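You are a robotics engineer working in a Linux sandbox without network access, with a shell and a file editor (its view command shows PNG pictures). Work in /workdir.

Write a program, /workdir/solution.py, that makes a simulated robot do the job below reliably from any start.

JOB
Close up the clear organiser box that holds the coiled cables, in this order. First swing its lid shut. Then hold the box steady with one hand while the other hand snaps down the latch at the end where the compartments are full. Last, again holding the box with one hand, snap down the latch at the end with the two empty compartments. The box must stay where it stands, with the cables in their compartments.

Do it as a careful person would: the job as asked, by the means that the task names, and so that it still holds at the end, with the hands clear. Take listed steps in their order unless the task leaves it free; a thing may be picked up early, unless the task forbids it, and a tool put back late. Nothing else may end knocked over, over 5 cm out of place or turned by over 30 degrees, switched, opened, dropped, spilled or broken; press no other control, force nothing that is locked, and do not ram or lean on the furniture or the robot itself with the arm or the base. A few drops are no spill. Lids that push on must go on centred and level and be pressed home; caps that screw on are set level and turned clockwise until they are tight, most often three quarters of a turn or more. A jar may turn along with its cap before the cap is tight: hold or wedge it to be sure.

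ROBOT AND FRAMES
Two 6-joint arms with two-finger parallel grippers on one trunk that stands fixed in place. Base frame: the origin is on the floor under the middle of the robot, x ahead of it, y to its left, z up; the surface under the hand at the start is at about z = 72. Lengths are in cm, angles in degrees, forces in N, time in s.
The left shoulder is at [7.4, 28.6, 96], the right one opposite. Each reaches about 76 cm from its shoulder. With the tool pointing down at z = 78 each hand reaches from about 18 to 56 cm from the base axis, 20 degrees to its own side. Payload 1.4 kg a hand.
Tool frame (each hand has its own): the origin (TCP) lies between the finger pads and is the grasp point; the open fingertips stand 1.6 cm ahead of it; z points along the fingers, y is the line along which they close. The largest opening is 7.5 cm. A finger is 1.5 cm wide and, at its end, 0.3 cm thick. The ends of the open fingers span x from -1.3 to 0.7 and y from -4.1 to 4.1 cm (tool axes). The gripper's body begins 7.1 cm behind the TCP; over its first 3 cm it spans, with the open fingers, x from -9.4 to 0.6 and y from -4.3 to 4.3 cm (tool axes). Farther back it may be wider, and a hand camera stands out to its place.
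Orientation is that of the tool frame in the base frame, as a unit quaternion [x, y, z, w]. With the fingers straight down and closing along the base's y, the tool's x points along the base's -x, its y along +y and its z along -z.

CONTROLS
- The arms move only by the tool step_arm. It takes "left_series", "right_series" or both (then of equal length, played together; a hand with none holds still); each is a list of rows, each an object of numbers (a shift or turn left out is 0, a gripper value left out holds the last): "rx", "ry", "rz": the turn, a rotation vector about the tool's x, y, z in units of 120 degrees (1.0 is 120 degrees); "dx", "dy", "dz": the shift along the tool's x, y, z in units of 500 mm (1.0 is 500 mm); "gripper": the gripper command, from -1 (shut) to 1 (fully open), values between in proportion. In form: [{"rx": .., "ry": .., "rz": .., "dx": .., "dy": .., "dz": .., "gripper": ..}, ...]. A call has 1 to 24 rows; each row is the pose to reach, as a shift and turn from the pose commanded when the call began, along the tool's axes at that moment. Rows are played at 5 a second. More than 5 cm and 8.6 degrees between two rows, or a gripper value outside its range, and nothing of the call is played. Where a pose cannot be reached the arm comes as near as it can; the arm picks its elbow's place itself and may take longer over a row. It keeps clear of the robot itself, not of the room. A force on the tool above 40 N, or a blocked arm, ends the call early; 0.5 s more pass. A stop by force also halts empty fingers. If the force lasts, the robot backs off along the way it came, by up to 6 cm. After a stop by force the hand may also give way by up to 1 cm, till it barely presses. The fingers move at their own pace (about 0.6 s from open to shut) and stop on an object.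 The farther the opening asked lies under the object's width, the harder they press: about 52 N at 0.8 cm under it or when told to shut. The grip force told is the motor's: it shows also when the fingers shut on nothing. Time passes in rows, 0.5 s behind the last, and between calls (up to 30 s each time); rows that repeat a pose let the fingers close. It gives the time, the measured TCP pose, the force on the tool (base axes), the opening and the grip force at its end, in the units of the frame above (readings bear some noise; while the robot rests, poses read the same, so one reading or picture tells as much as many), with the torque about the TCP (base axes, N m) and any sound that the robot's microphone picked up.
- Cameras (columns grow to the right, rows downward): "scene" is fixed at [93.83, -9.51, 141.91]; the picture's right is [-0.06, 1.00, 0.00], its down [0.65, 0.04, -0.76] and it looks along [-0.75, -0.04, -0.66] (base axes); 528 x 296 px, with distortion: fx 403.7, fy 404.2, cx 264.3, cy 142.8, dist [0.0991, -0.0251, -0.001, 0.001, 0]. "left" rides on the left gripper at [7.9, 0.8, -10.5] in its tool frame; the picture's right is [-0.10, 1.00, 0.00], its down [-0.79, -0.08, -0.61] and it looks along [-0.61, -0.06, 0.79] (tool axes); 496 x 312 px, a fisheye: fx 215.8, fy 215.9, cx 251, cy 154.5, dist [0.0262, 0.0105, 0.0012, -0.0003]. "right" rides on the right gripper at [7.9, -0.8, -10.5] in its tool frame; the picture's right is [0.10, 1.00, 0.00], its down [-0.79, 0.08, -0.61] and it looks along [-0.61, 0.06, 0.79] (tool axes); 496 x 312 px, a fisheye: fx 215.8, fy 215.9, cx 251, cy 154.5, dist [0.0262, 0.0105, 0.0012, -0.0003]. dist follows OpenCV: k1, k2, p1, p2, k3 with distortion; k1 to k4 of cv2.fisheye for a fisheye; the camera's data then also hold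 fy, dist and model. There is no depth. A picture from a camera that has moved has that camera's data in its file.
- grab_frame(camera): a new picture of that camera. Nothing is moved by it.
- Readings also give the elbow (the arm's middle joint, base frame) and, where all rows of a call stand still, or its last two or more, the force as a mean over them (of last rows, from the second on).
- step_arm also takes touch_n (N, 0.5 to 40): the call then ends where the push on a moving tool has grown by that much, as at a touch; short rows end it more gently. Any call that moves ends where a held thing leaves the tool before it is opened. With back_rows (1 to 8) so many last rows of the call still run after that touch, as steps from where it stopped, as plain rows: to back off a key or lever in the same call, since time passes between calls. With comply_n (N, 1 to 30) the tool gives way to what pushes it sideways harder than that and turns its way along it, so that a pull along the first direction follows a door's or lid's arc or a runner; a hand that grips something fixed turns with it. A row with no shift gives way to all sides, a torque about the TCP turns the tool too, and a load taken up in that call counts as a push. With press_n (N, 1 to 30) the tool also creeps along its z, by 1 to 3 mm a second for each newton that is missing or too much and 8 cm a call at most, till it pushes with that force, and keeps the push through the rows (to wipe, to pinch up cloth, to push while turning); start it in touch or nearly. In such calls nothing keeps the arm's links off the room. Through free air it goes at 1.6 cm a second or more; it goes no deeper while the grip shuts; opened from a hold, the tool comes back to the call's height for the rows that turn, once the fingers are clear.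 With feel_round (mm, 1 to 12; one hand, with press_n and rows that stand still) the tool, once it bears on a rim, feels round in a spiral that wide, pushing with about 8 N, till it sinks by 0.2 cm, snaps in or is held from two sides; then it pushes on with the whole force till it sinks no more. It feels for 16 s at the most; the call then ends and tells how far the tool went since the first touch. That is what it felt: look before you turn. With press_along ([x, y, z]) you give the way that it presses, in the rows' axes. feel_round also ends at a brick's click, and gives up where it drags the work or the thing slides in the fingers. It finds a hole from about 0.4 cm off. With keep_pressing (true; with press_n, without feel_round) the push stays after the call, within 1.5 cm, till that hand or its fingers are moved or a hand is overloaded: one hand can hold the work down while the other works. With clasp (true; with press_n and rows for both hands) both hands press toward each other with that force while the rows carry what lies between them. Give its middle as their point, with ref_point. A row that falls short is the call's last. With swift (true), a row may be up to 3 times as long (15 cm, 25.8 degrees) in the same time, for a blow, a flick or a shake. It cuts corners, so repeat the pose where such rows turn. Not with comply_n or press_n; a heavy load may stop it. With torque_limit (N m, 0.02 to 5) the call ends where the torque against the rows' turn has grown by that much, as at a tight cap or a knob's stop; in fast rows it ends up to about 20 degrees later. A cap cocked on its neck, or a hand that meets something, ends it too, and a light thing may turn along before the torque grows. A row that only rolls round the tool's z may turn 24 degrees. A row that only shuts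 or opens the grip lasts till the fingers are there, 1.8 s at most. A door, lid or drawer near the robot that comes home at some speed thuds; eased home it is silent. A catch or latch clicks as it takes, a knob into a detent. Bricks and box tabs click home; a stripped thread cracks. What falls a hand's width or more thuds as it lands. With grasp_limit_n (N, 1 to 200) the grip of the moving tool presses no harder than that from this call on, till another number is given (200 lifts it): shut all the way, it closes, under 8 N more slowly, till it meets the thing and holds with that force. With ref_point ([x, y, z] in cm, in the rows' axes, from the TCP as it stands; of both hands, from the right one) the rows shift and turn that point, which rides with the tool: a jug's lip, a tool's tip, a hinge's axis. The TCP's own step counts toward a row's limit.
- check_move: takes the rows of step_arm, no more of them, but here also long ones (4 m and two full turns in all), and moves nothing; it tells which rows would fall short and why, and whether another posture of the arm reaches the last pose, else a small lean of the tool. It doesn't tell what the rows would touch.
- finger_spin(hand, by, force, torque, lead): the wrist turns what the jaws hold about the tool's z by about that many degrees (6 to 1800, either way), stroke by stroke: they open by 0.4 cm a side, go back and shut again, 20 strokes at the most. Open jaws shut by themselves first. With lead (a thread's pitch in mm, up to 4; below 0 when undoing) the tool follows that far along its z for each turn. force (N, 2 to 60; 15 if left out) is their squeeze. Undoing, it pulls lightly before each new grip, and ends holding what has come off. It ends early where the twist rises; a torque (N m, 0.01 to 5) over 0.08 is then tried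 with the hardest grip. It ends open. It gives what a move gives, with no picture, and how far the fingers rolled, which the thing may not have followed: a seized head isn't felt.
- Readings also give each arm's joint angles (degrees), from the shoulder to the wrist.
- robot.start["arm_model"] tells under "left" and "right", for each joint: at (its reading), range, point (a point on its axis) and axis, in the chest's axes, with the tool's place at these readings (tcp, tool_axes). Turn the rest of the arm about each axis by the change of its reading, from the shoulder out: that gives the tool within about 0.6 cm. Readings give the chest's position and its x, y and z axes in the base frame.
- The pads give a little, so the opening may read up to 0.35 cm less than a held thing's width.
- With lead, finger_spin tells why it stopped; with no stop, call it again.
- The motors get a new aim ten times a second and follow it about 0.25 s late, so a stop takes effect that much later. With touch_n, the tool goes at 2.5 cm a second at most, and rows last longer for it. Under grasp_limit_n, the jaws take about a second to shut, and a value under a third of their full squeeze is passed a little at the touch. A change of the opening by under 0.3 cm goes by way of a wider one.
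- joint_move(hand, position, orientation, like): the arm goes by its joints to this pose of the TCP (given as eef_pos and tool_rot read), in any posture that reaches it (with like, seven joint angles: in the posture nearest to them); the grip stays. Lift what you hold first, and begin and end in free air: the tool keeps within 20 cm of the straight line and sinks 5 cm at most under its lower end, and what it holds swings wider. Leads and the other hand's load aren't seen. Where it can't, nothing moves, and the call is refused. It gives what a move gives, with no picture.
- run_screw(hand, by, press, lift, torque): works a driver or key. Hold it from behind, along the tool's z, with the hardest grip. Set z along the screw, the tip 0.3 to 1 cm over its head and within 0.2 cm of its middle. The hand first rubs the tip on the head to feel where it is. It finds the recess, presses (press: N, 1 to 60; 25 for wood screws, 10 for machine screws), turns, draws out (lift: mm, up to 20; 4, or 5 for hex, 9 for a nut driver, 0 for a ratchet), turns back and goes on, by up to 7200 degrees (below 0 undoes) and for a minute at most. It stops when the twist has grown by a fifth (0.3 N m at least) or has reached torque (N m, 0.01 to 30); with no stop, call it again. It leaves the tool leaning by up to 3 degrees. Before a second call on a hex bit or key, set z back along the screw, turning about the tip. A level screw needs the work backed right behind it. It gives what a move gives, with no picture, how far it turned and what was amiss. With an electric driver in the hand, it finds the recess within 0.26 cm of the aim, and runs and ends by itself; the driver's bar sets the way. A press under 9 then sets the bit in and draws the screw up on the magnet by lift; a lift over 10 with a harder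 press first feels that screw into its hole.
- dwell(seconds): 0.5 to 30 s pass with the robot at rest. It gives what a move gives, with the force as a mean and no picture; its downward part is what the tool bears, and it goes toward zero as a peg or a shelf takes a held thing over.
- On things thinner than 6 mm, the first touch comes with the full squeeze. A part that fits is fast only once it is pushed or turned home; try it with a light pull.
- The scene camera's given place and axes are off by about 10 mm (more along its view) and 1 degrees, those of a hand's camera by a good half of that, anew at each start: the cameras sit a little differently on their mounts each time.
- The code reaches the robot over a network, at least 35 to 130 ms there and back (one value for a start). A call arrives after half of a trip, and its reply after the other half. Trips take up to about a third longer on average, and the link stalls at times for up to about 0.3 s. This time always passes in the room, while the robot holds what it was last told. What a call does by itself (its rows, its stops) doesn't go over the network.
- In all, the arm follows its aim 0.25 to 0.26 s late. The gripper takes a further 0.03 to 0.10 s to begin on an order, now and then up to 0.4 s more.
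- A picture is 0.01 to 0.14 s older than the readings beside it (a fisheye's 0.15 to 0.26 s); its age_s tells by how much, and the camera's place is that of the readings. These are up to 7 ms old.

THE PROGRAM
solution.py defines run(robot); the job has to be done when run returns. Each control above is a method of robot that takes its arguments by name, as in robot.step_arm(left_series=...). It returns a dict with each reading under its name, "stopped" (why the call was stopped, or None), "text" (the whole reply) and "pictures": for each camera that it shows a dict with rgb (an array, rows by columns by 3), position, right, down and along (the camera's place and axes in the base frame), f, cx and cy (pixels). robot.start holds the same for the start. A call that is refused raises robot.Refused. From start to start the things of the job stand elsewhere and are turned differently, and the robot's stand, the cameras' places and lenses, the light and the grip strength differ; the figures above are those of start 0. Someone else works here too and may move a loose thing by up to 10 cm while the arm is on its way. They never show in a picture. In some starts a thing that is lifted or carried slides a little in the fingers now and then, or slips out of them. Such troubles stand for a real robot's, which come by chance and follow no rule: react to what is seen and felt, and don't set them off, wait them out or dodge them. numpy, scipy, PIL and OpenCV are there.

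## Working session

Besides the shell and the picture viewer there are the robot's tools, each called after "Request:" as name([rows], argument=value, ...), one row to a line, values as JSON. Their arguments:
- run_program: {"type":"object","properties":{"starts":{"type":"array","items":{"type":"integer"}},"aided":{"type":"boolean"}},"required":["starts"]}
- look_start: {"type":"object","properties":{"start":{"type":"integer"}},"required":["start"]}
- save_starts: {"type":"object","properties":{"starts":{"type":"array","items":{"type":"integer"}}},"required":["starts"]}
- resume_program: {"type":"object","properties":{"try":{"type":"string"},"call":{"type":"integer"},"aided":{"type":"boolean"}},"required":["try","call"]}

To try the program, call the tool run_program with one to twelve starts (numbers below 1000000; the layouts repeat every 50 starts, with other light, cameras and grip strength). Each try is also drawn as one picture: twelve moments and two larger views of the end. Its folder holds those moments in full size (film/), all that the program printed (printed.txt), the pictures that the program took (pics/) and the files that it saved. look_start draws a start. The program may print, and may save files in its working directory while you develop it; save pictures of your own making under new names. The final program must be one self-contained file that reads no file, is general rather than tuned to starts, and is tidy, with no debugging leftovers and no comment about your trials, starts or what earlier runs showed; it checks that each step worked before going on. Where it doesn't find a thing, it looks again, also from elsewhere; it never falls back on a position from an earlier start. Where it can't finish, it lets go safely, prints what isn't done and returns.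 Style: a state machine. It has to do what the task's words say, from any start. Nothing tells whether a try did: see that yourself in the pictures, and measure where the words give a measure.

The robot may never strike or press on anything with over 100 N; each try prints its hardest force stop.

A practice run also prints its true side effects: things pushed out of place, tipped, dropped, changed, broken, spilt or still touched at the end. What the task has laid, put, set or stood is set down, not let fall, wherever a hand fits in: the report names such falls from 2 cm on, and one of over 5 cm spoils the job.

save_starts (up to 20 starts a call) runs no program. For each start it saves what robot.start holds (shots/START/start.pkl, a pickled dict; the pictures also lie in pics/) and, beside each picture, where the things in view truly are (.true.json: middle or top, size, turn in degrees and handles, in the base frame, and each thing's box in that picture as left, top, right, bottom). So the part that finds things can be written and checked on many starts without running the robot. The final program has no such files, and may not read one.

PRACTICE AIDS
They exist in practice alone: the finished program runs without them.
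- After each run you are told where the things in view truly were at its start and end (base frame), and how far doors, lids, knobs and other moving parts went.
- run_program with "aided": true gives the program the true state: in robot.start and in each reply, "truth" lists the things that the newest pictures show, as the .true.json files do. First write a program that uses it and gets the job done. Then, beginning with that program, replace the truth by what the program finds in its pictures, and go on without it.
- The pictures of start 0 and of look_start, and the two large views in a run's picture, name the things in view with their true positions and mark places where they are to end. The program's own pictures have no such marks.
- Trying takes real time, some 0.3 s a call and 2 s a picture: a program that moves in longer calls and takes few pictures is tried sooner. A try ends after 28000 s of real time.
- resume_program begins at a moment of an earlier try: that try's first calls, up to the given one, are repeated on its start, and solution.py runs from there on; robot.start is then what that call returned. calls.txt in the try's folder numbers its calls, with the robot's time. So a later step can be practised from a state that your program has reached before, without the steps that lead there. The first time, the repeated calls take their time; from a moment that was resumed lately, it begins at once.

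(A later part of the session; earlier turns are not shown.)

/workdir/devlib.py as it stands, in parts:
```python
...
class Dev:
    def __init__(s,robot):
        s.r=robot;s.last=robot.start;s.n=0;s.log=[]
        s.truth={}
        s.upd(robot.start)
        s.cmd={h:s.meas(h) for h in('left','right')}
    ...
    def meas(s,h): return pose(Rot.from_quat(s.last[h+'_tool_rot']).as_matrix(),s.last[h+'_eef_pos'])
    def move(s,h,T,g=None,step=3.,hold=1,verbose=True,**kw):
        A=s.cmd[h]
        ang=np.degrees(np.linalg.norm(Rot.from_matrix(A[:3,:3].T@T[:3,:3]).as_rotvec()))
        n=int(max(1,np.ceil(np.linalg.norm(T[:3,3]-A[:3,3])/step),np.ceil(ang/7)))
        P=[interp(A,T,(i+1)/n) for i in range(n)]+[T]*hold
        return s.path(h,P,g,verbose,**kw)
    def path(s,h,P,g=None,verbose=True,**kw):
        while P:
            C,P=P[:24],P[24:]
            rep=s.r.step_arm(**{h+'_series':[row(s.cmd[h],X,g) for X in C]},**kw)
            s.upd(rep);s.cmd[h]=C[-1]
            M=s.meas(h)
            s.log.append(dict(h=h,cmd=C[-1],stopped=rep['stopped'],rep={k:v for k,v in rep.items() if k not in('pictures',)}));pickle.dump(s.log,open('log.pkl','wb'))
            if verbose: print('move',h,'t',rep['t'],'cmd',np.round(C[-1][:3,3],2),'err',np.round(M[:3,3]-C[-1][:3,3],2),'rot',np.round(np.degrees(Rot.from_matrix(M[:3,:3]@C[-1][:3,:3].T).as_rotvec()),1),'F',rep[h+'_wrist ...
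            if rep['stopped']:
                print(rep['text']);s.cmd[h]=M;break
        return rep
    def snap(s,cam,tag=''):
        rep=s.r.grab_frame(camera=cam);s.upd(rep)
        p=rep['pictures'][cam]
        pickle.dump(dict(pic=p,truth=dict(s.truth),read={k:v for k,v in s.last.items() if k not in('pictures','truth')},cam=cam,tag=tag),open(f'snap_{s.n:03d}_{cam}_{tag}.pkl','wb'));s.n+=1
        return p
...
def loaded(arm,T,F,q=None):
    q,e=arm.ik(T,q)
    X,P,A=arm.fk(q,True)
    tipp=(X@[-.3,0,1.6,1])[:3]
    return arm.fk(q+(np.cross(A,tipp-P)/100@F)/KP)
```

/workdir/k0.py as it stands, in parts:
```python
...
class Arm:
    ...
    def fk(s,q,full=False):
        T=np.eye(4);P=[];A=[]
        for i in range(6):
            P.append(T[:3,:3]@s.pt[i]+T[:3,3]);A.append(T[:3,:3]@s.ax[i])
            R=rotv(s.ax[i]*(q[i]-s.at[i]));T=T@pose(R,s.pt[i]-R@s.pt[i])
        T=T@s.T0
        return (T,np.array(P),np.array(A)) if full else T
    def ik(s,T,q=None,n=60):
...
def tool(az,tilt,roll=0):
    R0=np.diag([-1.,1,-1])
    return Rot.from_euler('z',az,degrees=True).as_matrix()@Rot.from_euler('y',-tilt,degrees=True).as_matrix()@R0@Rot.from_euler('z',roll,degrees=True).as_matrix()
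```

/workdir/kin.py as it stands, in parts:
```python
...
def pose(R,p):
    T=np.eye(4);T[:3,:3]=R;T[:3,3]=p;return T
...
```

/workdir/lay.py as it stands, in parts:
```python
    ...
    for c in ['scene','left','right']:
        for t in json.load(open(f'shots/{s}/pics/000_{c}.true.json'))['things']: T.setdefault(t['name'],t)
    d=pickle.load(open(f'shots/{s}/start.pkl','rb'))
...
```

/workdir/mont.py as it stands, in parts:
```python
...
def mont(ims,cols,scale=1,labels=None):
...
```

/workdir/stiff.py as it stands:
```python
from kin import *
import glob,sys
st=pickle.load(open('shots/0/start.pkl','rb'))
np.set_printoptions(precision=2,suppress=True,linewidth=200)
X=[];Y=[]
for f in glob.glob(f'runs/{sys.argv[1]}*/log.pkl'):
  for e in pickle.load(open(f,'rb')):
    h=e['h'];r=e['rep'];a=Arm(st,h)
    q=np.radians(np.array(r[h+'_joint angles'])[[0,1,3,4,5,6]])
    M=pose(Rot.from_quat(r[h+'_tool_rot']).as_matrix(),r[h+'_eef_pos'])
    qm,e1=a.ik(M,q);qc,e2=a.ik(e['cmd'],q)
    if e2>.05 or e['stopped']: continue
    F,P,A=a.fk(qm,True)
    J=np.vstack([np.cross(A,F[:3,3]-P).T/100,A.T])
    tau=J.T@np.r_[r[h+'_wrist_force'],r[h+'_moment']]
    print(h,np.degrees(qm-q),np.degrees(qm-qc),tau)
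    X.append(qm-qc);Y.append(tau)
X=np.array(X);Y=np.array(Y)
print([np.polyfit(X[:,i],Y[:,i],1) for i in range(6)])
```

```bash
cd /workdir; cat runs/007*/printed.txt | cut -c1-200 | grep -v -E '^(left|right)_(tool|elbow|joint|finger|grip)|chest' | head -52; python3 stiff.py 007
```

```text
move right t 2.6 cmd [59.37  2.61 94.14] err [-8.11 -2.04  2.6 ] rot [-0.8  7.9 -4.7] F [0.9, 0.9, 0.7] w 0.01 stop None ["right hand out of reach, approached as far as the arm can: row 10 (row 10: th
move right t 4.0 cmd [59.37  2.61 86.14] err [-9.67 -2.68  1.57] rot [-1.8  9.2 -4.6] F [-7.2, -7.1, -2.5] w 0.01 stop None []
move right t 7.4 cmd [53.57  4.17 86.14] err [-8.81 -2.    1.82] rot [-1.9  9.2 -4.4] F [4.6, 3.0, -0.1] w 0.01 stop None []
    [86.3] [50.8, 5.6, 73.3] -105.0 tips [array([-23.37,   4.79,  28.3 ]), array([-4.13, -4.37, 14.65])] FL [1.0, -0.9, 0.5]
move right t 8.6 cmd [40.97  2.13 80.92] err [-2.52 -0.44  5.89] rot [-2.  14.3  6.3] F [4.2, 4.2, 0.1] w 0.01 stop None ['right hand out of reach, approached as far as the arm can: row 3 (row 3: the 
    [86.3] [50.8, 5.6, 73.3] -105.0 tips [array([-23.37,   4.79,  28.3 ]), array([-9.91, -6.6 , 13.59])] FL [-0.1, 0.2, -0.2]
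move left t 9.8 cmd [49.72  8.32 81.4 ] err [-20.54   7.98  20.5 ] rot [ 7.  19.2 39.5] F [0.4, 0.2, 0.0] w 0.0 stop None ['left hand out of reach, approached as far as the arm can: row 1 (row 1: the 
    [86.3] [50.8, 5.6, 73.3] -105.0 tips [array([-23.36,   4.82,  28.3 ]), array([-9.91, -6.61, 13.59])] FL [0.4, 0.2, 0.0]
move left t 11.6 cmd [49.72  8.32 77.1 ] err [-21.75   8.04  20.69] rot [ 7.3 19.3 39.5] F [2.5, 0.9, 1.9] w 0.0 stop None []
    [86.3] [50.8, 5.6, 73.3] -105.0 tips [array([-24.55,   4.57,  24.19]), array([-9.92, -6.62, 13.59])] FL [2.5, 0.9, 1.9]
move left t 12.9 cmd [48.77  8.83 75.63] err [-22.47   7.37  21.13] rot [ 7.4 19.3 39.1] F [4.4, -0.5, 1.1] w 0.0 stop None []
    [86.3] [50.8, 5.6, 73.3] -105.0 tips [array([-26.19,   3.95,  23.15]), array([-9.91, -6.62, 13.59])] FL [4.4, -0.5, 1.1]
move left t 14.5 cmd [47.77  9.35 74.22] err [-22.97   6.66  21.5 ] rot [ 7.4 19.1 39.2] F [2.4, -0.1, 0.5] w 0.0 stop None []
    [86.3] [50.8, 5.6, 73.3] -105.0 tips [array([-27.65,   3.36,  22.1 ]), array([-9.92, -6.63, 13.59])] FL [2.4, -0.1, 0.5]
move left t 15.9 cmd [46.74  9.89 72.86] err [-23.36   5.85  22.11] rot [ 7.7 19.  39.7] F [3.3, -0.7, 1.1] w 0.0 stop None []
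    [86.3] [50.8, 5.6, 73.3] -105.0 tips [array([-29.01,   2.71,  21.35]), array([-9.92, -6.63, 13.59])] FL [3.3, -0.7, 1.1]
move left t 17.2 cmd [45.66 10.46 71.55] err [-23.88   4.98  22.43] rot [ 7.6 19.  39.1] F [2.5, -0.7, 0.8] w 0.0 stop None []
    [86.3] [50.8, 5.6, 73.3] -105.0 tips [array([-30.54,   1.97,  20.35]), array([-9.92, -6.63, 13.59])] FL [2.5, -0.7, 0.8]
move left t 18.6 cmd [44.55 11.04 70.29] err [-24.42   4.14  22.96] rot [ 7.7 19.  39.3] F [3.1, -0.6, 1.3] w 0.0 stop None []
    [86.3] [50.8, 5.6, 73.3] -105.0 tips [array([-32.13,   1.27,  19.62]), array([-9.93, -6.64, 13.59])] FL [3.1, -0.6, 1.3]
move left t 20.0 cmd [43.12 11.78 68.81] err [-24.89   3.11  23.61] rot [ 7.5 19.1 39.4] F [3.3, -0.8, 0.9] w 0.0 stop None []
    [86.3] [50.8, 5.6, 73.3] -105.0 tips [array([-33.97,   0.45,  18.8 ]), array([-9.93, -6.64, 13.59])] FL [3.3, -0.8, 0.9]
move left t 21.4 cmd [41.63 12.56 67.42] err [-25.39   1.99  24.3 ] rot [ 7.4 18.9 39.2] F [2.2, -1.2, 1.0] w 0.0 stop None []
    [86.3] [50.8, 5.6, 73.3] -105.0 tips [array([-35.87,  -0.43,  18.11]), array([-9.94, -6.64, 13.59])] FL [2.2, -1.2, 1.0]
move right t 23.0 cmd [40.1   2.36 76.92] err [-3.36 -0.55  7.06] rot [-1.1 13.6  6.4] F [1.5, 0.6, 1.3] w 0.01 stop None []
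    [86.3] [50.8, 5.6, 73.3] -105.0 tips [array([-35.88,  -0.43,  18.1 ]), array([-11.58,  -6.91,  10.77])] FL [3.2, -2.2, 0.7]
move right t 24.1 cmd [40.1   2.36 74.92] err [-3.91 -0.56  7.08] rot [-1.  13.6  6.4] F [0.8, 1.1, 1.8] w 0.01 stop None []
    [86.3] [50.8, 5.6, 73.3] -105.0 tips [array([-35.89,  -0.43,  18.1 ]), array([-12.11,  -7.06,   8.79])] FL [1.6, -1.4, 1.0]
move right t 25.3 cmd [40.29  2.31 74.92] err [-4.01 -0.61  6.9 ] rot [-1.3 13.6  6.3] F [-1.9, -1.6, 1.3] w 0.01 stop None []
    [86.3] [50.8, 5.6, 73.3] -105.0 tips [array([-35.9 ,  -0.42,  18.1 ]), array([-12.  ,  -7.14,   8.61])] FL [3.2, -1.1, 1.6]
move right t 26.5 cmd [40.49  2.26 74.92] err [-4.1  -0.59  6.83] rot [-1.2 13.6  6.2] F [-1.6, -1.5, 1.0] w 0.01 stop None []
    [86.3] [50.8, 5.6, 73.3] -105.0 tips [array([-35.9 ,  -0.42,  18.1 ]), array([-11.88,  -7.14,   8.54])] FL [2.6, -1.5, 0.8]
move right t 27.6 cmd [40.68  2.21 74.92] err [-4.1  -0.74  6.74] rot [-1.4 13.6  6. ] F [-1.9, -1.8, 0.5] w 0.01 stop None []
    [86.3] [50.8, 5.6, 73.3] -105.0 tips [array([-35.91,  -0.43,  18.1 ]), array([-11.65,  -7.29,   8.45])] FL [3.4, -2.7, 0.4]
move right t 28.8 cmd [40.87  2.15 74.92] err [-4.08 -0.82  6.64] rot [-1.4 13.6  5.9] F [-3.0, -2.7, 1.0] w 0.01 stop None []
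    [86.3] [50.8, 5.6, 73.3] -105.0 tips [array([-35.91,  -0.43,  18.1 ]), array([-11.41,  -7.37,   8.35])] FL [3.0, -1.1, 0.4]
move right t 30.0 cmd [41.07  2.1  74.92] err [-4.11 -0.79  6.62] rot [-1.5 13.6  6. ] F [-3.2, -3.0, 0.9] w 0.01 stop None []
    [86.3] [50.8, 5.6, 73.3] -105.0 tips [array([-35.91,  -0.43,  18.1 ]), array([-11.24,  -7.35,   8.33])] FL [1.3, -1.6, 0.8]
move right t 31.6 cmd [37.81  0.85 81.86] err [-2.23 -0.73  6.29] rot [-2.1 14.4  5.9] F [-0.4, -0.5, -1.9] w 0.01 stop None []
    [86.3] [50.8, 5.6, 73.3] -105.0 tips [array([-35.92,  -0.42,  18.09]), array([-12.56,  -8.92,  14.73])] FL [3.1, -0.5, 0.0]
move right t 32.8 cmd [38.64  0.37 82.2 ] err [-2.41 -0.7   6.13] rot [-2.  14.9  6.2] F [-0.4, -0.4, -1.3] w 0.01 stop None []
    [86.3] [50.8, 5.6, 73.3] -105.0 tips [array([-35.92,  -0.42,  18.09]), array([-11.78,  -9.2 ,  14.92])] FL [2.2, -1.4, 0.4]
move right t 33.9 cmd [39.45 -0.12 82.56] err [-2.13 -0.42  6.12] rot [-1.4 14.6  6.1] F [0.0, 0.7, -0.2] w 0.01 stop None []
    [86.3] [50.8, 5.6, 73.3] -105.0 tips [array([-35.92,  -0.42,  18.09]), array([-10.62,  -9.13,  15.3 ])] FL [3.0, -1.6, 0.7]
move right t 35.1 cmd [40.25 -0.64 82.93] err [-2.13 -0.44  5.97] rot [-1.5 14.8  6.2] F [-2.1, -0.4, -1.0] w 0.01 stop None []
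    [86.3] [50.8, 5.6, 73.3] -105.0 tips [array([-35.93,  -0.42,  18.09]), array([-9.66, -9.47, 15.54])] FL [2.5, -1.2, 1.0]
move right t 36.3 cmd [41.02 -1.17 83.32] err [-1.88 -0.34  5.93] rot [-1.3 14.4  6. ] F [0.2, 0.0, 1.3] w 0.01 stop None []
    [86.3] [50.8, 5.6, 73.3] -105.0 tips [array([-35.93,  -0.42,  18.09]), array([-8.51, -9.64, 15.93])] FL [3.0, -0.3, 0.5]
move right t 37.5 cmd [42.15 -2.   83.93] err [-1.59 -0.14  5.96] rot [-1.3 14.   6.3] F [-2.4, -3.0, -0.3] w 0.01 stop None []
    [86.3] [50.8, 5.6, 73.3] -105.0 tips [array([-35.93,  -0.42,  18.09]), array([-6.9 , -9.91, 16.62])] FL [1.7, -1.9, 1.3]
move right t 38.6 cmd [43.23 -2.87 84.57] err [-1.48 -0.07  5.62] rot [-1.2 14.   6.3] F [-3.4, -2.2, -0.5] w 0.01 stop None []
    [86.3] [50.8, 5.6, 73.3] -105.0 tips [array([-35.97,  -0.42,  18.09]), array([ -5.47, -10.41,  16.97])] FL [2.0, -1.2, 0.3]
right [-0.02  0.08  0.02 -0.01  0.05 -0.04] [  3.56 -13.83  17.4    6.36   0.06   9.14] [-0.25 -0.35 -1.45 -1.25  0.07  0.01]
right [ 0.    0.05 -0.1   0.04  0.07  0.06] [ -2.07  -5.57 -11.91  26.83 -12.39  -3.24] [ 0.06 -0.52 -1.86 -1.33 -0.04  0.12]
left [-0.09  0.04  0.02  0.05  0.   -0.01] [  0.49 -38.04   9.23  48.26   4.78  39.56] [-0.09  0.03 -0.04 -0.05  0.06 -0.02]
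left [ 0.    0.07 -0.05 -0.01  0.1  -0.02] [  1.48 -44.93  18.75  45.94   4.87  40.55] [-0.5  -0.36 -0.79 -0.3   0.27 -0.08]
left [ 0.03 -0.05  0.09 -0.07  0.05 -0.15] [  2.51 -47.39  21.95  44.75   3.3   41.32] [-0.44 -0.17 -1.23 -0.88  0.28 -0.05]
left [-0.01 -0.02 -0.   -0.   -0.06 -0.01] [  3.47 -49.62  24.98  43.24   1.76  42.56] [-0.29 -0.11 -0.66 -0.47  0.22 -0.02]
left [-0.02  0.04 -0.08  0.06  0.12  0.13] [  4.56 -51.34  26.98  42.49   0.22  44.1 ] [-0.33 -0.22 -1.05 -0.64  0.17  0.02]
left [-0.06  0.02  0.06 -0.07  0.01 -0.13] [  5.92 -53.33  29.83  40.78  -1.72  44.94] [-0.18 -0.2  -0.85 -0.52  0.08 -0.04]
left [ 0.03 -0.02  0.04  0.07  0.   -0.03] [  7.31 -55.33  32.24  39.65  -3.65  46.44] [-0.31 -0.27 -1.03 -0.52  0.14 -0.02]
left [-0.08 -0.08  0.02 -0.05 -0.03  0.03] [  8.8  -57.59  34.93  38.09  -6.34  47.9 ] [-0.36 -0.22 -1.05 -0.59  0.19  0.02]
left [-0.01  0.03 -0.04  0.06  0.09 -0.02] [ 10.87 -59.98  37.5   36.46  -8.98  49.55] [-0.17 -0.22 -0.88 -0.42  0.02  0.03]
right [-0.01 -0.08 -0.01  0.16 -0.03  0.05] [ -1.32 -10.97  -6.59  25.85 -12.3   -2.51] [-0.25 -0.65 -0.8  -0.35  0.08 -0.02]
right [-0.05 -0.07  0.05  0.01 -0.09  0.  ] [ -0.76 -12.72  -3.92  25.04 -12.16  -1.96] [ 0.16 -0.86 -0.91 -0.35 -0.01 -0.05]
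right [ 0.03  0.01  0.06 -0.16  0.03 -0.12] [ -0.62 -12.55  -3.72  24.94 -11.91  -1.82] [ 0.13 -0.15  0.58  0.53 -0.03 -0.08]
right [-0.02 -0.03 -0.01  0.02 -0.01 -0.05] [ -0.52 -12.49  -3.6   24.87 -11.81  -1.59] [ 0.03 -0.09  0.53  0.46 -0.04 -0.02]
right [ 0.06  0.01  0.08 -0.05  0.05 -0.05] [ -0.58 -12.46  -3.41  24.86 -11.61  -1.53] [ 0.03  0.21  0.86  0.62 -0.   -0.07]
right [ 0.04  0.02  0.01 -0.    0.03  0.04] [ -0.65 -12.37  -3.28  24.75 -11.5   -1.48] [ 0.09  0.18  1.21  0.89 -0.01 -0.09]
right [-0.06  0.    0.07 -0.04 -0.07 -0.07] [ -0.61 -12.3   -3.3   24.76 -11.47  -1.55] [ 0.03  0.31  1.41  1.02  0.05 -0.12]
right [-0.02  0.03 -0.07  0.02 -0.08 -0.01] [ -2.51  -2.07 -15.32  27.06 -11.58  -5.07] [-0.02  0.79  0.69  0.18  0.02 -0.03]
right [-0.02 -0.07 -0.02 -0.01 -0.01  0.03] [ -2.45  -2.08 -15.24  27.23 -11.99  -5.16] [ 0.01  0.64  0.59  0.24 -0.06 -0.03]
right [-0.02  0.12 -0.13  0.05 -0.04  0.06] [ -2.49  -1.9  -15.72  26.89 -12.1   -4.96] [ 0.2   0.08 -0.06 -0.08 -0.12  0.05]
right [-0.01  0.1  -0.11  0.16 -0.05 -0.07] [ -2.53  -1.82 -15.76  27.   -12.18  -5.01] [ 0.45  0.56  0.83  0.48 -0.24  0.03]
right [ 0.01  0.01 -0.08  0.11  0.05  0.11] [ -2.56  -1.72 -16.01  26.75 -11.95  -4.87] [-0.07 -0.49 -0.35 -0.02  0.    0.  ]
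right [ 0.05  0.03  0.02 -0.07  0.04  0.03] [ -2.5   -1.55 -16.56  26.6  -11.73  -5.1 ] [-0.38  0.37  1.2   0.93  0.08 -0.1 ]
right [-0.05 -0.05  0.03 -0.06 -0.04 -0.  ] [ -2.46  -1.39 -16.31  26.06 -11.67  -5.07] [ 0.14  0.48  1.32  0.99 -0.16 -0.08]
right [-0.06  0.06 -0.01 -0.02 -0.16 -0.08] [ -1.2  -12.88  -4.32  25.34 -11.87  -2.3 ] [ 0.25 -1.43 -1.45 -0.56  0.01  0.01]
right [-0.05  0.02 -0.05  0.07 -0.06  0.01] [ -1.89  -7.14  -9.43  25.82 -12.16  -2.81] [-0.12  0.53  0.64  0.27  0.03  0.01]
left [ 0.02  0.02 -0.04  0.06  0.04 -0.07] [  7.8  -45.65  38.85  35.78  -4.78  47.1 ] [ 0.64  0.35  1.45  0.74 -0.34  0.03]
[array([-1.08, -0.04]), array([0.3 , 0.05]), array([-1.24, -0.01]), array([-0.87,  0.43]), array([0.75, 0.12]), array([ 0.02, -0.03])]
```

```bash
cd /workdir; cat > cam.py <<'E'
import numpy as np,cv2
def project(p,X,T=None):
    """X base points -> pixels"""
    R=np.array([p['right'],p['down'],p['along']]);Y=(X-p['position'])@R.T
    return pix(p,Y)
def pix(p,Y):
    k=p['dist']
    if p['model']=='fisheye':
        r=np.hypot(Y[...,0],Y[...,1])+1e-9;t=np.arctan2(r,Y[...,2]);t2=t*t
        s=t*(1+t2*(k[0]+t2*(k[1]+t2*(k[2]+t2*k[3]))))/r
        x,y=Y[...,0]*s,Y[...,1]*s
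    else:
        x,y=Y[...,0]/Y[...,2],Y[...,1]/Y[...,2];r2=x*x+y*y
        s=1+r2*(k[0]+r2*(k[1]+r2*k[4]))
        x,y=x*s+2*k[2]*x*y+k[3]*(r2+2*x*x),y*s+k[2]*(r2+2*y*y)+2*k[3]*x*y
    return np.stack([p['f']*x+p['cx'],p['fy']*y+p['cy']],-1)
E
python3 - <<'E'
from kin import *;from cam import *;from mont import *;import glob
ims=[]
for f,o in [('runs/005*/snap_000*','right'),('runs/005*/snap_002*','right'),('runs/005*/snap_007*','right'),('runs/005*/snap_001*','left'),('runs/005*/snap_013*','left'),('runs/004*/snap_003*','right')]:
    d=pickle.load(open(glob.glob(f)[0],'rb'));r=d['read']
    T=pose(Rot.from_quat(r[o+'_tool_rot']).as_matrix(),r[o+'_eef_pos'])
    x,z=np.meshgrid(np.arange(-10,5,.025),np.arange(-11,4,.025))
    X=np.stack([x,0*x,z],-1)@T[:3,:3].T+T[:3,3]
    uv=project(d['pic'],X).astype(np.float32)
    im=cv2.remap((255*(d['pic']['rgb'][:,:,::-1]/255.)**.55).astype(np.uint8),uv,None,cv2.INTER_CUBIC)
    for k in range(0,600,40): 
        for j in range(0,600,40): cv2.circle(im,(k,j),1,(0,255,0),-1)
    cv2.circle(im,(400,440),4,(0,0,255),-1)
    print(np.round((d['pic']['position']-T[:3,3])@T[:3,:3],1))
    ims.append(im)
cv2.imwrite('v/a.png',mont(ims,3))
E
```

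```text
[-1.2 14.7 -8.7]
[ 1.4 14.2 -4.6]
[-2.7 13.9 -8.7]
[ 11.7 -16.1 -12.8]
[ 14.4 -16.6 -13.8]
[ 14.7  19.8 -17.3]
```

View /workdir/v/a.png

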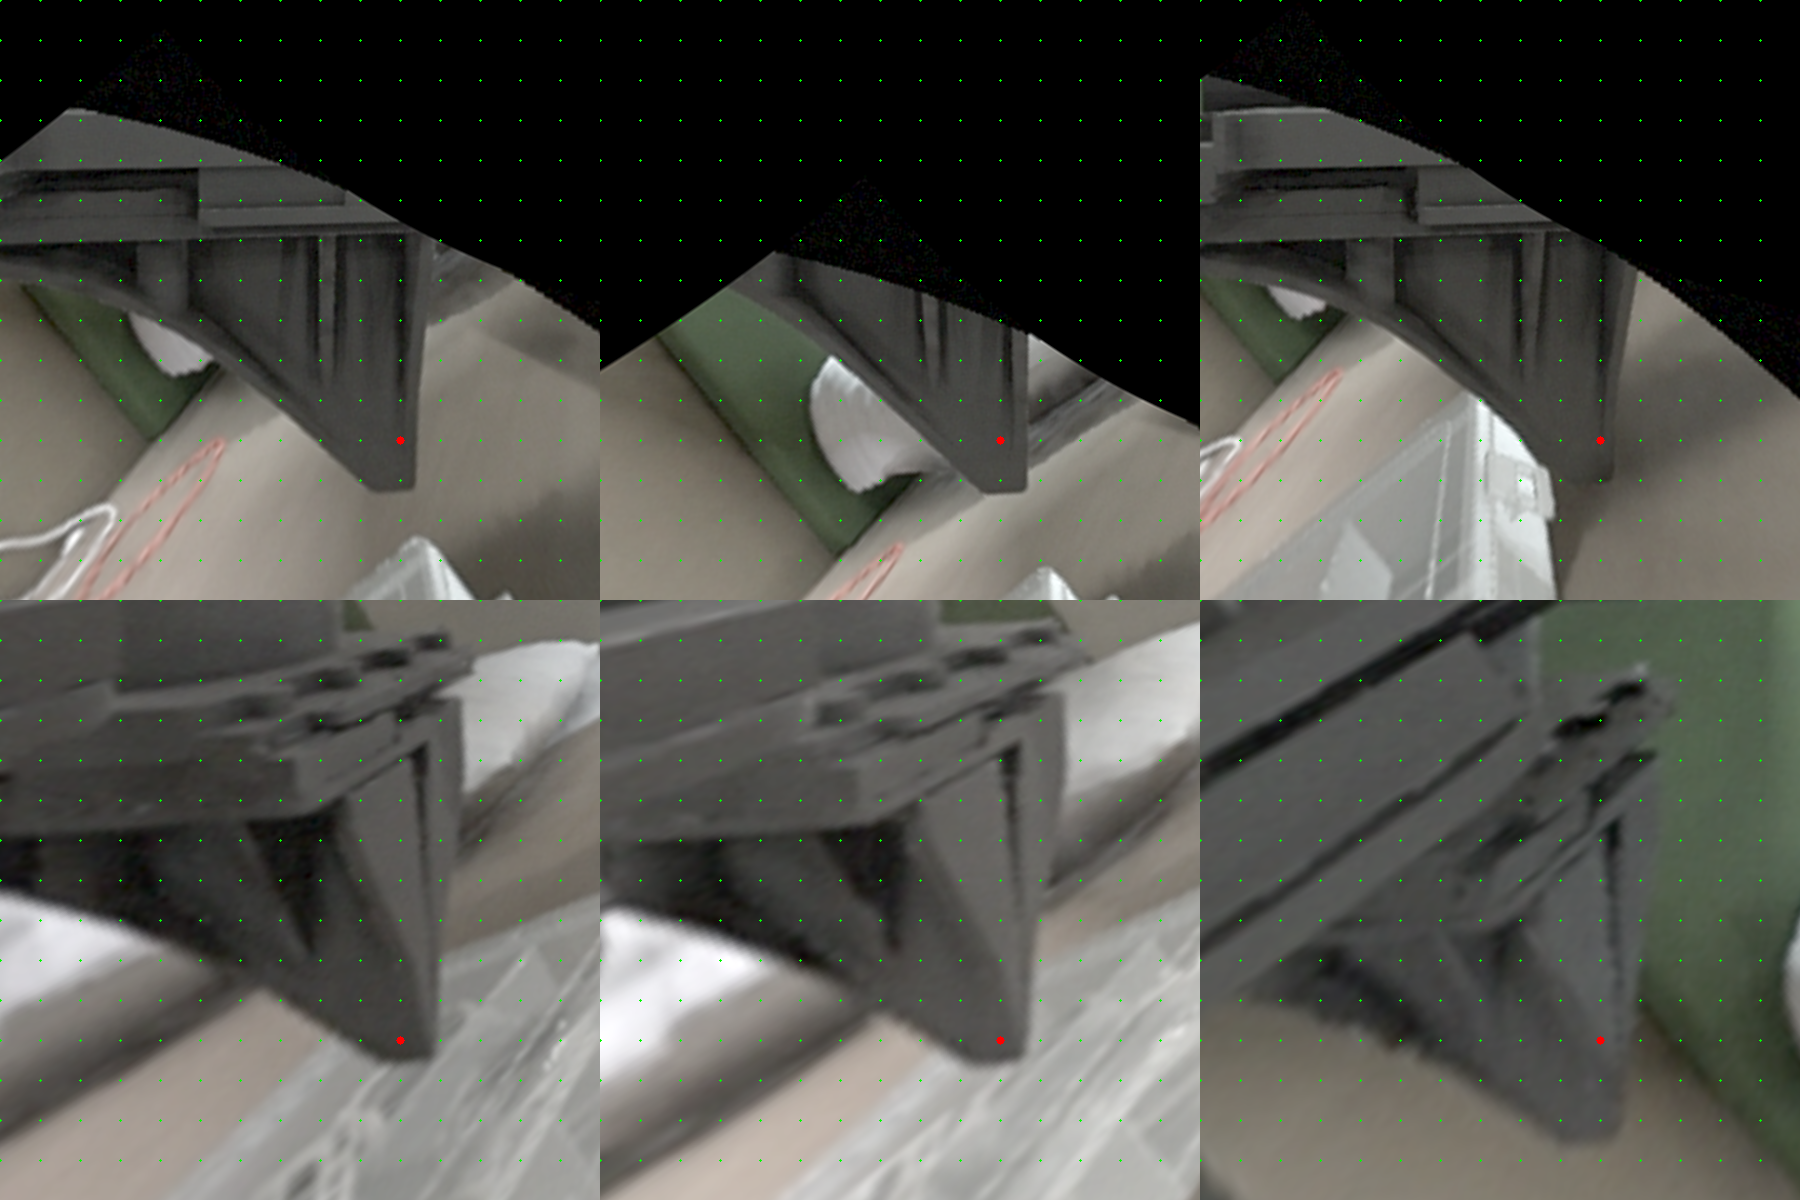

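```bash
cd /workdir; python3 - <<'E'
import json
for s in [2,26,1]:
    for c in ['scene','left','right']:
        for t in json.load(open(f'shots/{s}/pics/000_{c}.true.json'))['things']:
            if 'pillow' in t['name'] or 'red' in t['name']: print(s,t)
s=open('devlib.py').read()
s=s.replace("            if rep['stopped']:","            if rep['stopped'] or 'out of reach' in rep['text']:")
s=s.replace("print(rep['text']);s.cmd[h]=M;break","s.cmd[h]=M;break")
s=s.replace("        s.truth={}\n","        s.truth={};s.arms={h:Arm(robot.start,h) for h in('left','right')}\n")
s=s.replace("    def path(s","""    def q(s,h): return np.radians(np.array(s.last[h+'_joint angles'])[[0,1,3,4,5,6]])
    def jmove(s,h,T,g=None,hold=1,**kw):
        a=s.arms[h];q0,_=a.ik(s.cmd[h],s.q(h));q1,e=a.ik(T,q0,200)
        if e>.05: print('UNREACH',h,e,np.degrees(q1).round())
        n=1
        while True:
            P=[a.fk(q0+(q1-q0)*i/n) for i in range(n+1)]
            if all(np.linalg.norm(A[:3,3]-B[:3,3])<3.5 and Rot.from_matrix(A[:3,:3].T@B[:3,:3]).magnitude()<.13 for A,B in zip(P,P[1:])):break
            n+=1
        return s.path(h,P[1:]+P[-1:]*hold,g,**kw)
    def path(s""")
s+='''
def radial(h,p): return np.degrees(np.arctan2(p[1]-(30 if h=='left' else -30),p[0]-6))
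'''
open('devlib.py','w').write(s)
E
cat > ex5.py <<'E'
def run(robot):
    d=Dev(robot)
    arms=d.arms
    b=d.truth['clear organiser box'];l=d.truth['organiser box lid']
    c=np.array(b['centre']);c[2]=72
    az=b['yaw']+90
    Rb=Rot.from_euler('z',az,degrees=True).as_matrix()
    def W(x,y,z): return c+Rb@np.array([x,y,z])
    def tip(R,p): return pose(R,p-R@np.array([0,0,1.6]))
    def st(): 
        T=d.truth
        print('   ',[T[n].get('now') for n in T if 'organiser' in n and 'now' in T[n]],T['clear organiser box']['centre'],T['clear organiser box']['yaw'],'tips',[np.round(Rb.T@((d.meas(h)@[0,0,1.6,1])[:3]-c),2) for h in('left','right')],'FL',d.last['left_wrist_force'])
    d.jmove('right',pose(tool(0,10),[32,-22,100]),g=-1)
    h='left'
    R=tool(radial(h,W(8,0,0)),35)
    d.jmove(h,tip(R,W(10,0,21)),g=-1)
    d.move(h,tip(R,W(10,0,13.)))
    d.move(h,tip(R,W(4,0,13.)),step=.7,hold=5);st()
    RL=tool(radial(h,W(0,3,0)),20)
    d.jmove('left',tip(RL,W(0,3,8)),g=-1);st()
    h='right'
    R=tool(radial(h,W(-7,-5.5,0))-15,35,-70)
    print(R)
    d.jmove(h,tip(R,W(-7.3,-5.55,10)));st()
    d.snap('left','hov');d.snap('right','hov')
    T=tip(RL,W(0,3,3.7))
    for f in[0,4,8,12,16,20,25,30]:
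        d.move('left',loaded(arms['left'],T,np.array([0,0,-f])),hold=3);st()
    d.snap(h,'a');d.snap('left','a');d.snap('scene','a')
    c=np.array(d.truth['clear organiser box']['centre']);c[2]=72
    for u,z in [(-7.7,4),(-7.7,3),(-7.7,2.0),(-7.5,2),(-7.3,2),(-7.1,2),(-6.9,2)]:
        d.move(h,tip(R,W(u,-5.55,z)),hold=2);st()
    d.snap(h,'p');d.snap('left','p')
    T=d.meas(h)
    for f in[2,4,6,8,10,13,16]:
        d.move(h,loaded(arms[h],T,Rb@[f,0,0]),hold=2);st()
    d.snap(h,'p');d.snap('left','p')
    d.move(h,tip(R,W(-9,-5.55,2)));st();d.snap(h,'e')
    d.move(h,tip(R,W(-9,-5.55,7)));st();d.snap(h,'e')
    d.move('left',tip(RL,W(0,3,8)),g=-1);st();d.snap('left','e')
    d.snap('scene','z')
E
cat k0.py devlib.py ex5.py > solution.py
```

```text
2 {'name': 'right white pillow', 'centre': [15.8, -73.2, 79.4], 'corners': [[7.0, -112.5, 82.6], [52.7, -67.9, 82.4], [22.4, -35.0, 77.2], [-23.8, -81.1, 77.0]], 'top_z': 90.6, 'box': [-9, 19, 195, 139]}
2 {'name': 'right white pillow', 'centre': [15.8, -73.2, 79.4], 'corners': [[7.0, -112.5, 82.6], [52.7, -67.9, 82.4], [22.4, -35.0, 77.2], [-23.8, -81.1, 77.0]], 'top_z': 90.6, 'box': [-4, 45, 46, 208]}
2 {'name': 'right white pillow', 'centre': [15.8, -73.2, 79.4], 'corners': [[7.0, -112.5, 82.6], [52.7, -67.9, 82.4], [22.4, -35.0, 77.2], [-23.8, -81.1, 77.0]], 'top_z': 90.6, 'box': [-6, -100, 336, 201]}
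26 {'name': 'right white pillow', 'centre': [12.3, -76.8, 79.4], 'corners': [[3.5, -116.0, 82.6], [49.1, -71.4, 82.4], [18.9, -38.5, 77.2], [-27.3, -84.6, 77.0]], 'top_z': 90.6, 'box': [-3, -12, 192, 110]}
26 {'name': 'red cable', 'centre': [58.4, -48.0, 72.2], 'corners': [[71.3, -41.5, 72.4], [69.7, -38.2, 72.2], [45.5, -53.1, 72.2], [46.6, -55.6, 72.2]], 'top_z': 72.6, 'box': [36, 129, 95, 221]}
26 {'name': 'right white pillow', 'centre': [12.3, -76.8, 79.4], 'corners': [[3.5, -116.0, 82.6], [49.1, -71.4, 82.4], [18.9, -38.5, 77.2], [-27.3, -84.6, 77.0]], 'top_z': 90.6, 'box': [-6, 43, 32, 191]}
26 {'name': 'red cable', 'centre': [58.4, -48.0, 72.2], 'corners': [[71.3, -41.5, 72.4], [69.7, -38.2, 72.2], [45.5, -53.1, 72.2], [46.6, -55.6, 72.2]], 'top_z': 72.6, 'box': [37, 148, 106, 208]}
26 {'name': 'right white pillow', 'centre': [12.3, -76.8, 79.4], 'corners': [[3.5, -116.0, 82.6], [49.1, -71.4, 82.4], [18.9, -38.5, 77.2], [-27.3, -84.6, 77.0]], 'top_z': 90.6, 'box': [-6, -101, 324, 189]}
26 {'name': 'red cable', 'centre': [58.4, -48.0, 72.2], 'corners': [[71.3, -41.5, 72.4], [69.7, -38.2, 72.2], [45.5, -53.1, 72.2], [46.6, -55.6, 72.2]], 'top_z': 72.6, 'box': [199, 137, 263, 215]}
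1 {'name': 'red cable', 'centre': [65.5, -41.0, 72.2], 'corners': [[78.4, -34.5, 72.4], [76.8, -31.2, 72.2], [52.6, -46.1, 72.2], [53.6, -48.5, 72.2]], 'top_z': 72.6}
1 {'name': 'red cable', 'centre': [65.5, -41.0, 72.2], 'corners': [[78.4, -34.5, 72.4], [76.8, -31.2, 72.2], [52.6, -46.1, 72.2], [53.6, -48.5, 72.2]], 'top_z': 72.6, 'box': [56, 175, 122, 226]}
1 {'name': 'red cable', 'centre': [65.5, -41.0, 72.2], 'corners': [[78.4, -34.5, 72.4], [76.8, -31.2, 72.2], [52.6, -46.1, 72.2], [53.6, -48.5, 72.2]], 'top_z': 72.6, 'box': [135, 148, 236, 240]}
```

Request:
run_program(starts=[4], aided=true)

```text
start 4: the program ran to its end; ended at 48 s after 44 calls; force stops 0; side effects: none; picture: runs/008_start4/film.png
truly, at the start (base frame, cm): organiser box lid middle [57.6, 3.8, 81.3], turned to 86.3 degrees (shut 0.0, open 200.0); clear organiser box middle [50.8, 5.6, 73.3], turned -105.0 degrees; coiled ivory cable small plug middle [45.4, 6.2, 73.5], turned 160.0 degrees; front left coiled white cable wide plug middle [48.2, 13.5, 73.4], turned 15.0 degrees; coiled ivory cable middle [47.9, 6.6, 72.7]; front left coiled white cable middle [49.8, 12.6, 72.7]; coiled ivory cable wide plug middle [49.5, 5.5, 73.4], turned -171.0 degrees; front left coiled white cable small plug middle [51.7, 14.2, 73.3], turned 16.0 degrees; back left coiled white cable small plug middle [54.5, 13.1, 73.3], turned 113.0 degrees; back middle coiled white cable wide plug middle [52.6, 4.6, 73.4], turned 27.0 degrees; back left coiled white cable wide plug middle [55.1, 9.6, 73.4], turned 106.0 degrees; back middle coiled white cable small plug middle [55.5, 6.4, 73.5], turned 30.0 degrees; back left coiled white cable middle [56.0, 11.4, 72.7]; back middle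 coiled white cable middle [54.2, 4.5, 72.7]
truly, at the end (base frame, cm): organiser box lid middle [50.6, 6.3, 75.3], turned to -0.0 degrees (shut 0.0, open 200.0); clear organiser box middle [50.4, 6.3, 73.3], turned -98.0 degrees; left organiser box latch middle [44.0, 12.8, 75.0], turned to 87.9 degrees (shut 0.0, open 110.0); right organiser box latch middle [43.1, 1.6, 74.4], turned to 16.0 degrees (shut 0.0, open 110.0); coiled ivory cable wide plug middle [49.1, 6.1, 73.4], turned -163.0 degrees; back middle coiled white cable wide plug middle [52.4, 5.4, 73.4], turned 37.0 degrees; back left coiled white cable wide plug middle [54.2, 10.9, 73.4], turned 119.0 degrees; coiled ivory cable middle [47.4, 6.9, 72.7]; back middle coiled white cable small plug middle [55.5, 7.5, 73.4], turned 24.0 degrees; back middle coiled white cable middle [53.8, 5.6, 72.7]; coiled ivory cable small plug middle [44.9, 6.2, 73.5], turned 168.0 degrees; front left coiled white cable middle [48.5, 13.2, 72.7]; front left coiled white cable small plug middle [50.8, 14.8, 73.4], turned 7.0 degrees; front left coiled white cable wide plug middle [46.9, 13.6, 73.4], turned 27.0 degrees; back left coiled white cable small plug middle [53.1, 14.3, 73.4], turned 118.0 degrees; back left coiled white cable middle [54.7, 12.7, 72.7]
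truly, parts that move: organiser box lid turns from 0 (shut) to 200 (open) degrees: 86.3 at the start, -0 to 86.3 on the way, -0 at the end; right bench drawer slides from 0 (shut) to 360 (open) mm: 0 at the start, 0 to 0 on the way, 0 at the end; left bench drawer slides from 0 (shut) to 360 (open) mm: 0 at the start, 0 to 0 on the way, 0 at the end; left organiser box latch turns from 0 (shut) to 110 (open) degrees: 88 at the start, 87.9 to 88 on the way, 87.9 at the end; right organiser box latch turns from 0 (shut) to 110 (open) degrees: 88 at the start, 15.7 to 88 on the way, 16 at the end
1, 1.6] w 0.01 stop None ['heard: click']
    [-0.0, 88.0, 16.0] [51.0, 5.5, 73.3] -105.0 tips [array([-0.93,  2.82,  2.57]), array([-6.7 , -5.47,  2.6 ])] FL [-1.7, -0.5, 30.0]
move right t 37.4 cmd [43.38  0.78 76.62] err [-1.16  0.84 -0.72] rot [1.  2.4 1.8] F [-3.3, 0.3, 0.0] w 0.01 stop None []
    [-0.0, 88.0, 15.9] [51.0, 5.5, 73.3] -105.0 tips [array([-0.91,  2.81,  2.57]), array([-6.64, -5.49,  2.6 ])] FL [-2.0, 0.2, 28.9]
move right t 38.6 cmd [44.13  0.25 77.09] err [-1.83  1.28 -1.17] rot [1.5 3.8 2.8] F [-3.9, -0.4, -1.2] w 0.01 stop None []
    [-0.0, 88.0, 15.8] [51.0, 5.5, 73.3] -105.0 tips [array([-0.87,  2.78,  2.58]), array([-6.53, -5.56,  2.62])] FL [-3.1, 0.1, 28.7]
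move right t 39.8 cmd [44.86 -0.29 77.58] err [-1.72  0.78 -1.37] rot [0.7 3.7 2.3] F [-4.0, 1.0, -0.8] w 0.01 stop None []
    [-0.0, 88.0, 15.7] [51.7, 5.2, 73.3] -102.0 tips [array([-0.23,  2.65,  2.54]), array([-5.39, -6.39,  2.93])] FL [-1.8, 0.8, 28.1]
move right t 41.0 cmd [45.57 -0.85 78.07] err [-1.78  0.52 -1.58] rot [0.  4.1 2.3] F [-4.7, 0.0, -0.9] w 0.01 stop None []
    [-0.0, 87.9, 16.0] [52.1, 5.1, 73.3] -101.0 tips [array([0.04, 2.59, 2.54]), array([-4.51, -7.06,  3.22])] FL [-1.6, 0.3, 27.1]
move right t 42.1 cmd [46.59 -1.73 78.83] err [-1.89  0.23 -1.92] rot [-0.5  4.5  1.8] F [-3.7, 0.3, -1.2] w 0.01 stop None []
    [-0.0, 87.9, 16.0] [52.8, 4.9, 73.3] -98.0 tips [array([0.59, 2.5 , 2.61]), array([-3.26, -8.01,  3.66])] FL [-1.7, -0.2, 26.3]
move right t 43.3 cmd [47.56 -2.63 79.6 ] err [-0.67 -0.29 -1.27] rot [-0.9  2.1  0.1] F [0.7, 0.6, -1.9] w 0.01 stop None []
    [-0.0, 87.9, 16.0] [52.9, 4.8, 73.3] -98.0 tips [array([0.68, 2.48, 2.62]), array([-0.65, -8.87,  5.16])] FL [-1.9, -0.8, 27.5]
move right t 45.0 cmd [39.95  2.16 75.31] err [ 0.26 -0.03  0.07] rot [-0.  -0.4 -0.2] F [2.5, 3.0, -2.2] w 0.01 stop None []
    [-0.0, 87.9, 16.0] [52.9, 4.8, 73.3] -98.0 tips [array([0.69, 2.48, 2.62]), array([-8.73, -5.51,  2.07])] FL [-2.0, 1.1, 26.4]
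move right t 46.3 cmd [39.95  2.16 80.31] err [-0.14 -0.39 -0.91] rot [-0.8  0.3 -0.1] F [1.3, -1.1, -1.7] w 0.01 stop None []
    [-0.0, 87.9, 16.0] [52.9, 4.8, 73.3] -98.0 tips [array([0.7 , 2.48, 2.62]), array([-9.03, -5.99,  6.08])] FL [-2.0, 0.1, 26.8]
move left t 48.3 cmd [51.18  8.73 81.5 ] err [-0.36  0.22 -1.17] rot [0.3 1.4 0.4] F [1.3, -0.6, -1.1] w 0.01 stop None []
    [-0.0, 87.9, 16.0] [50.4, 6.3, 73.3] -98.0 tips [array([-0.44,  3.12,  6.81]), array([-9.03, -5.95,  6.12])] FL [1.3, -0.6, -1.1]
```

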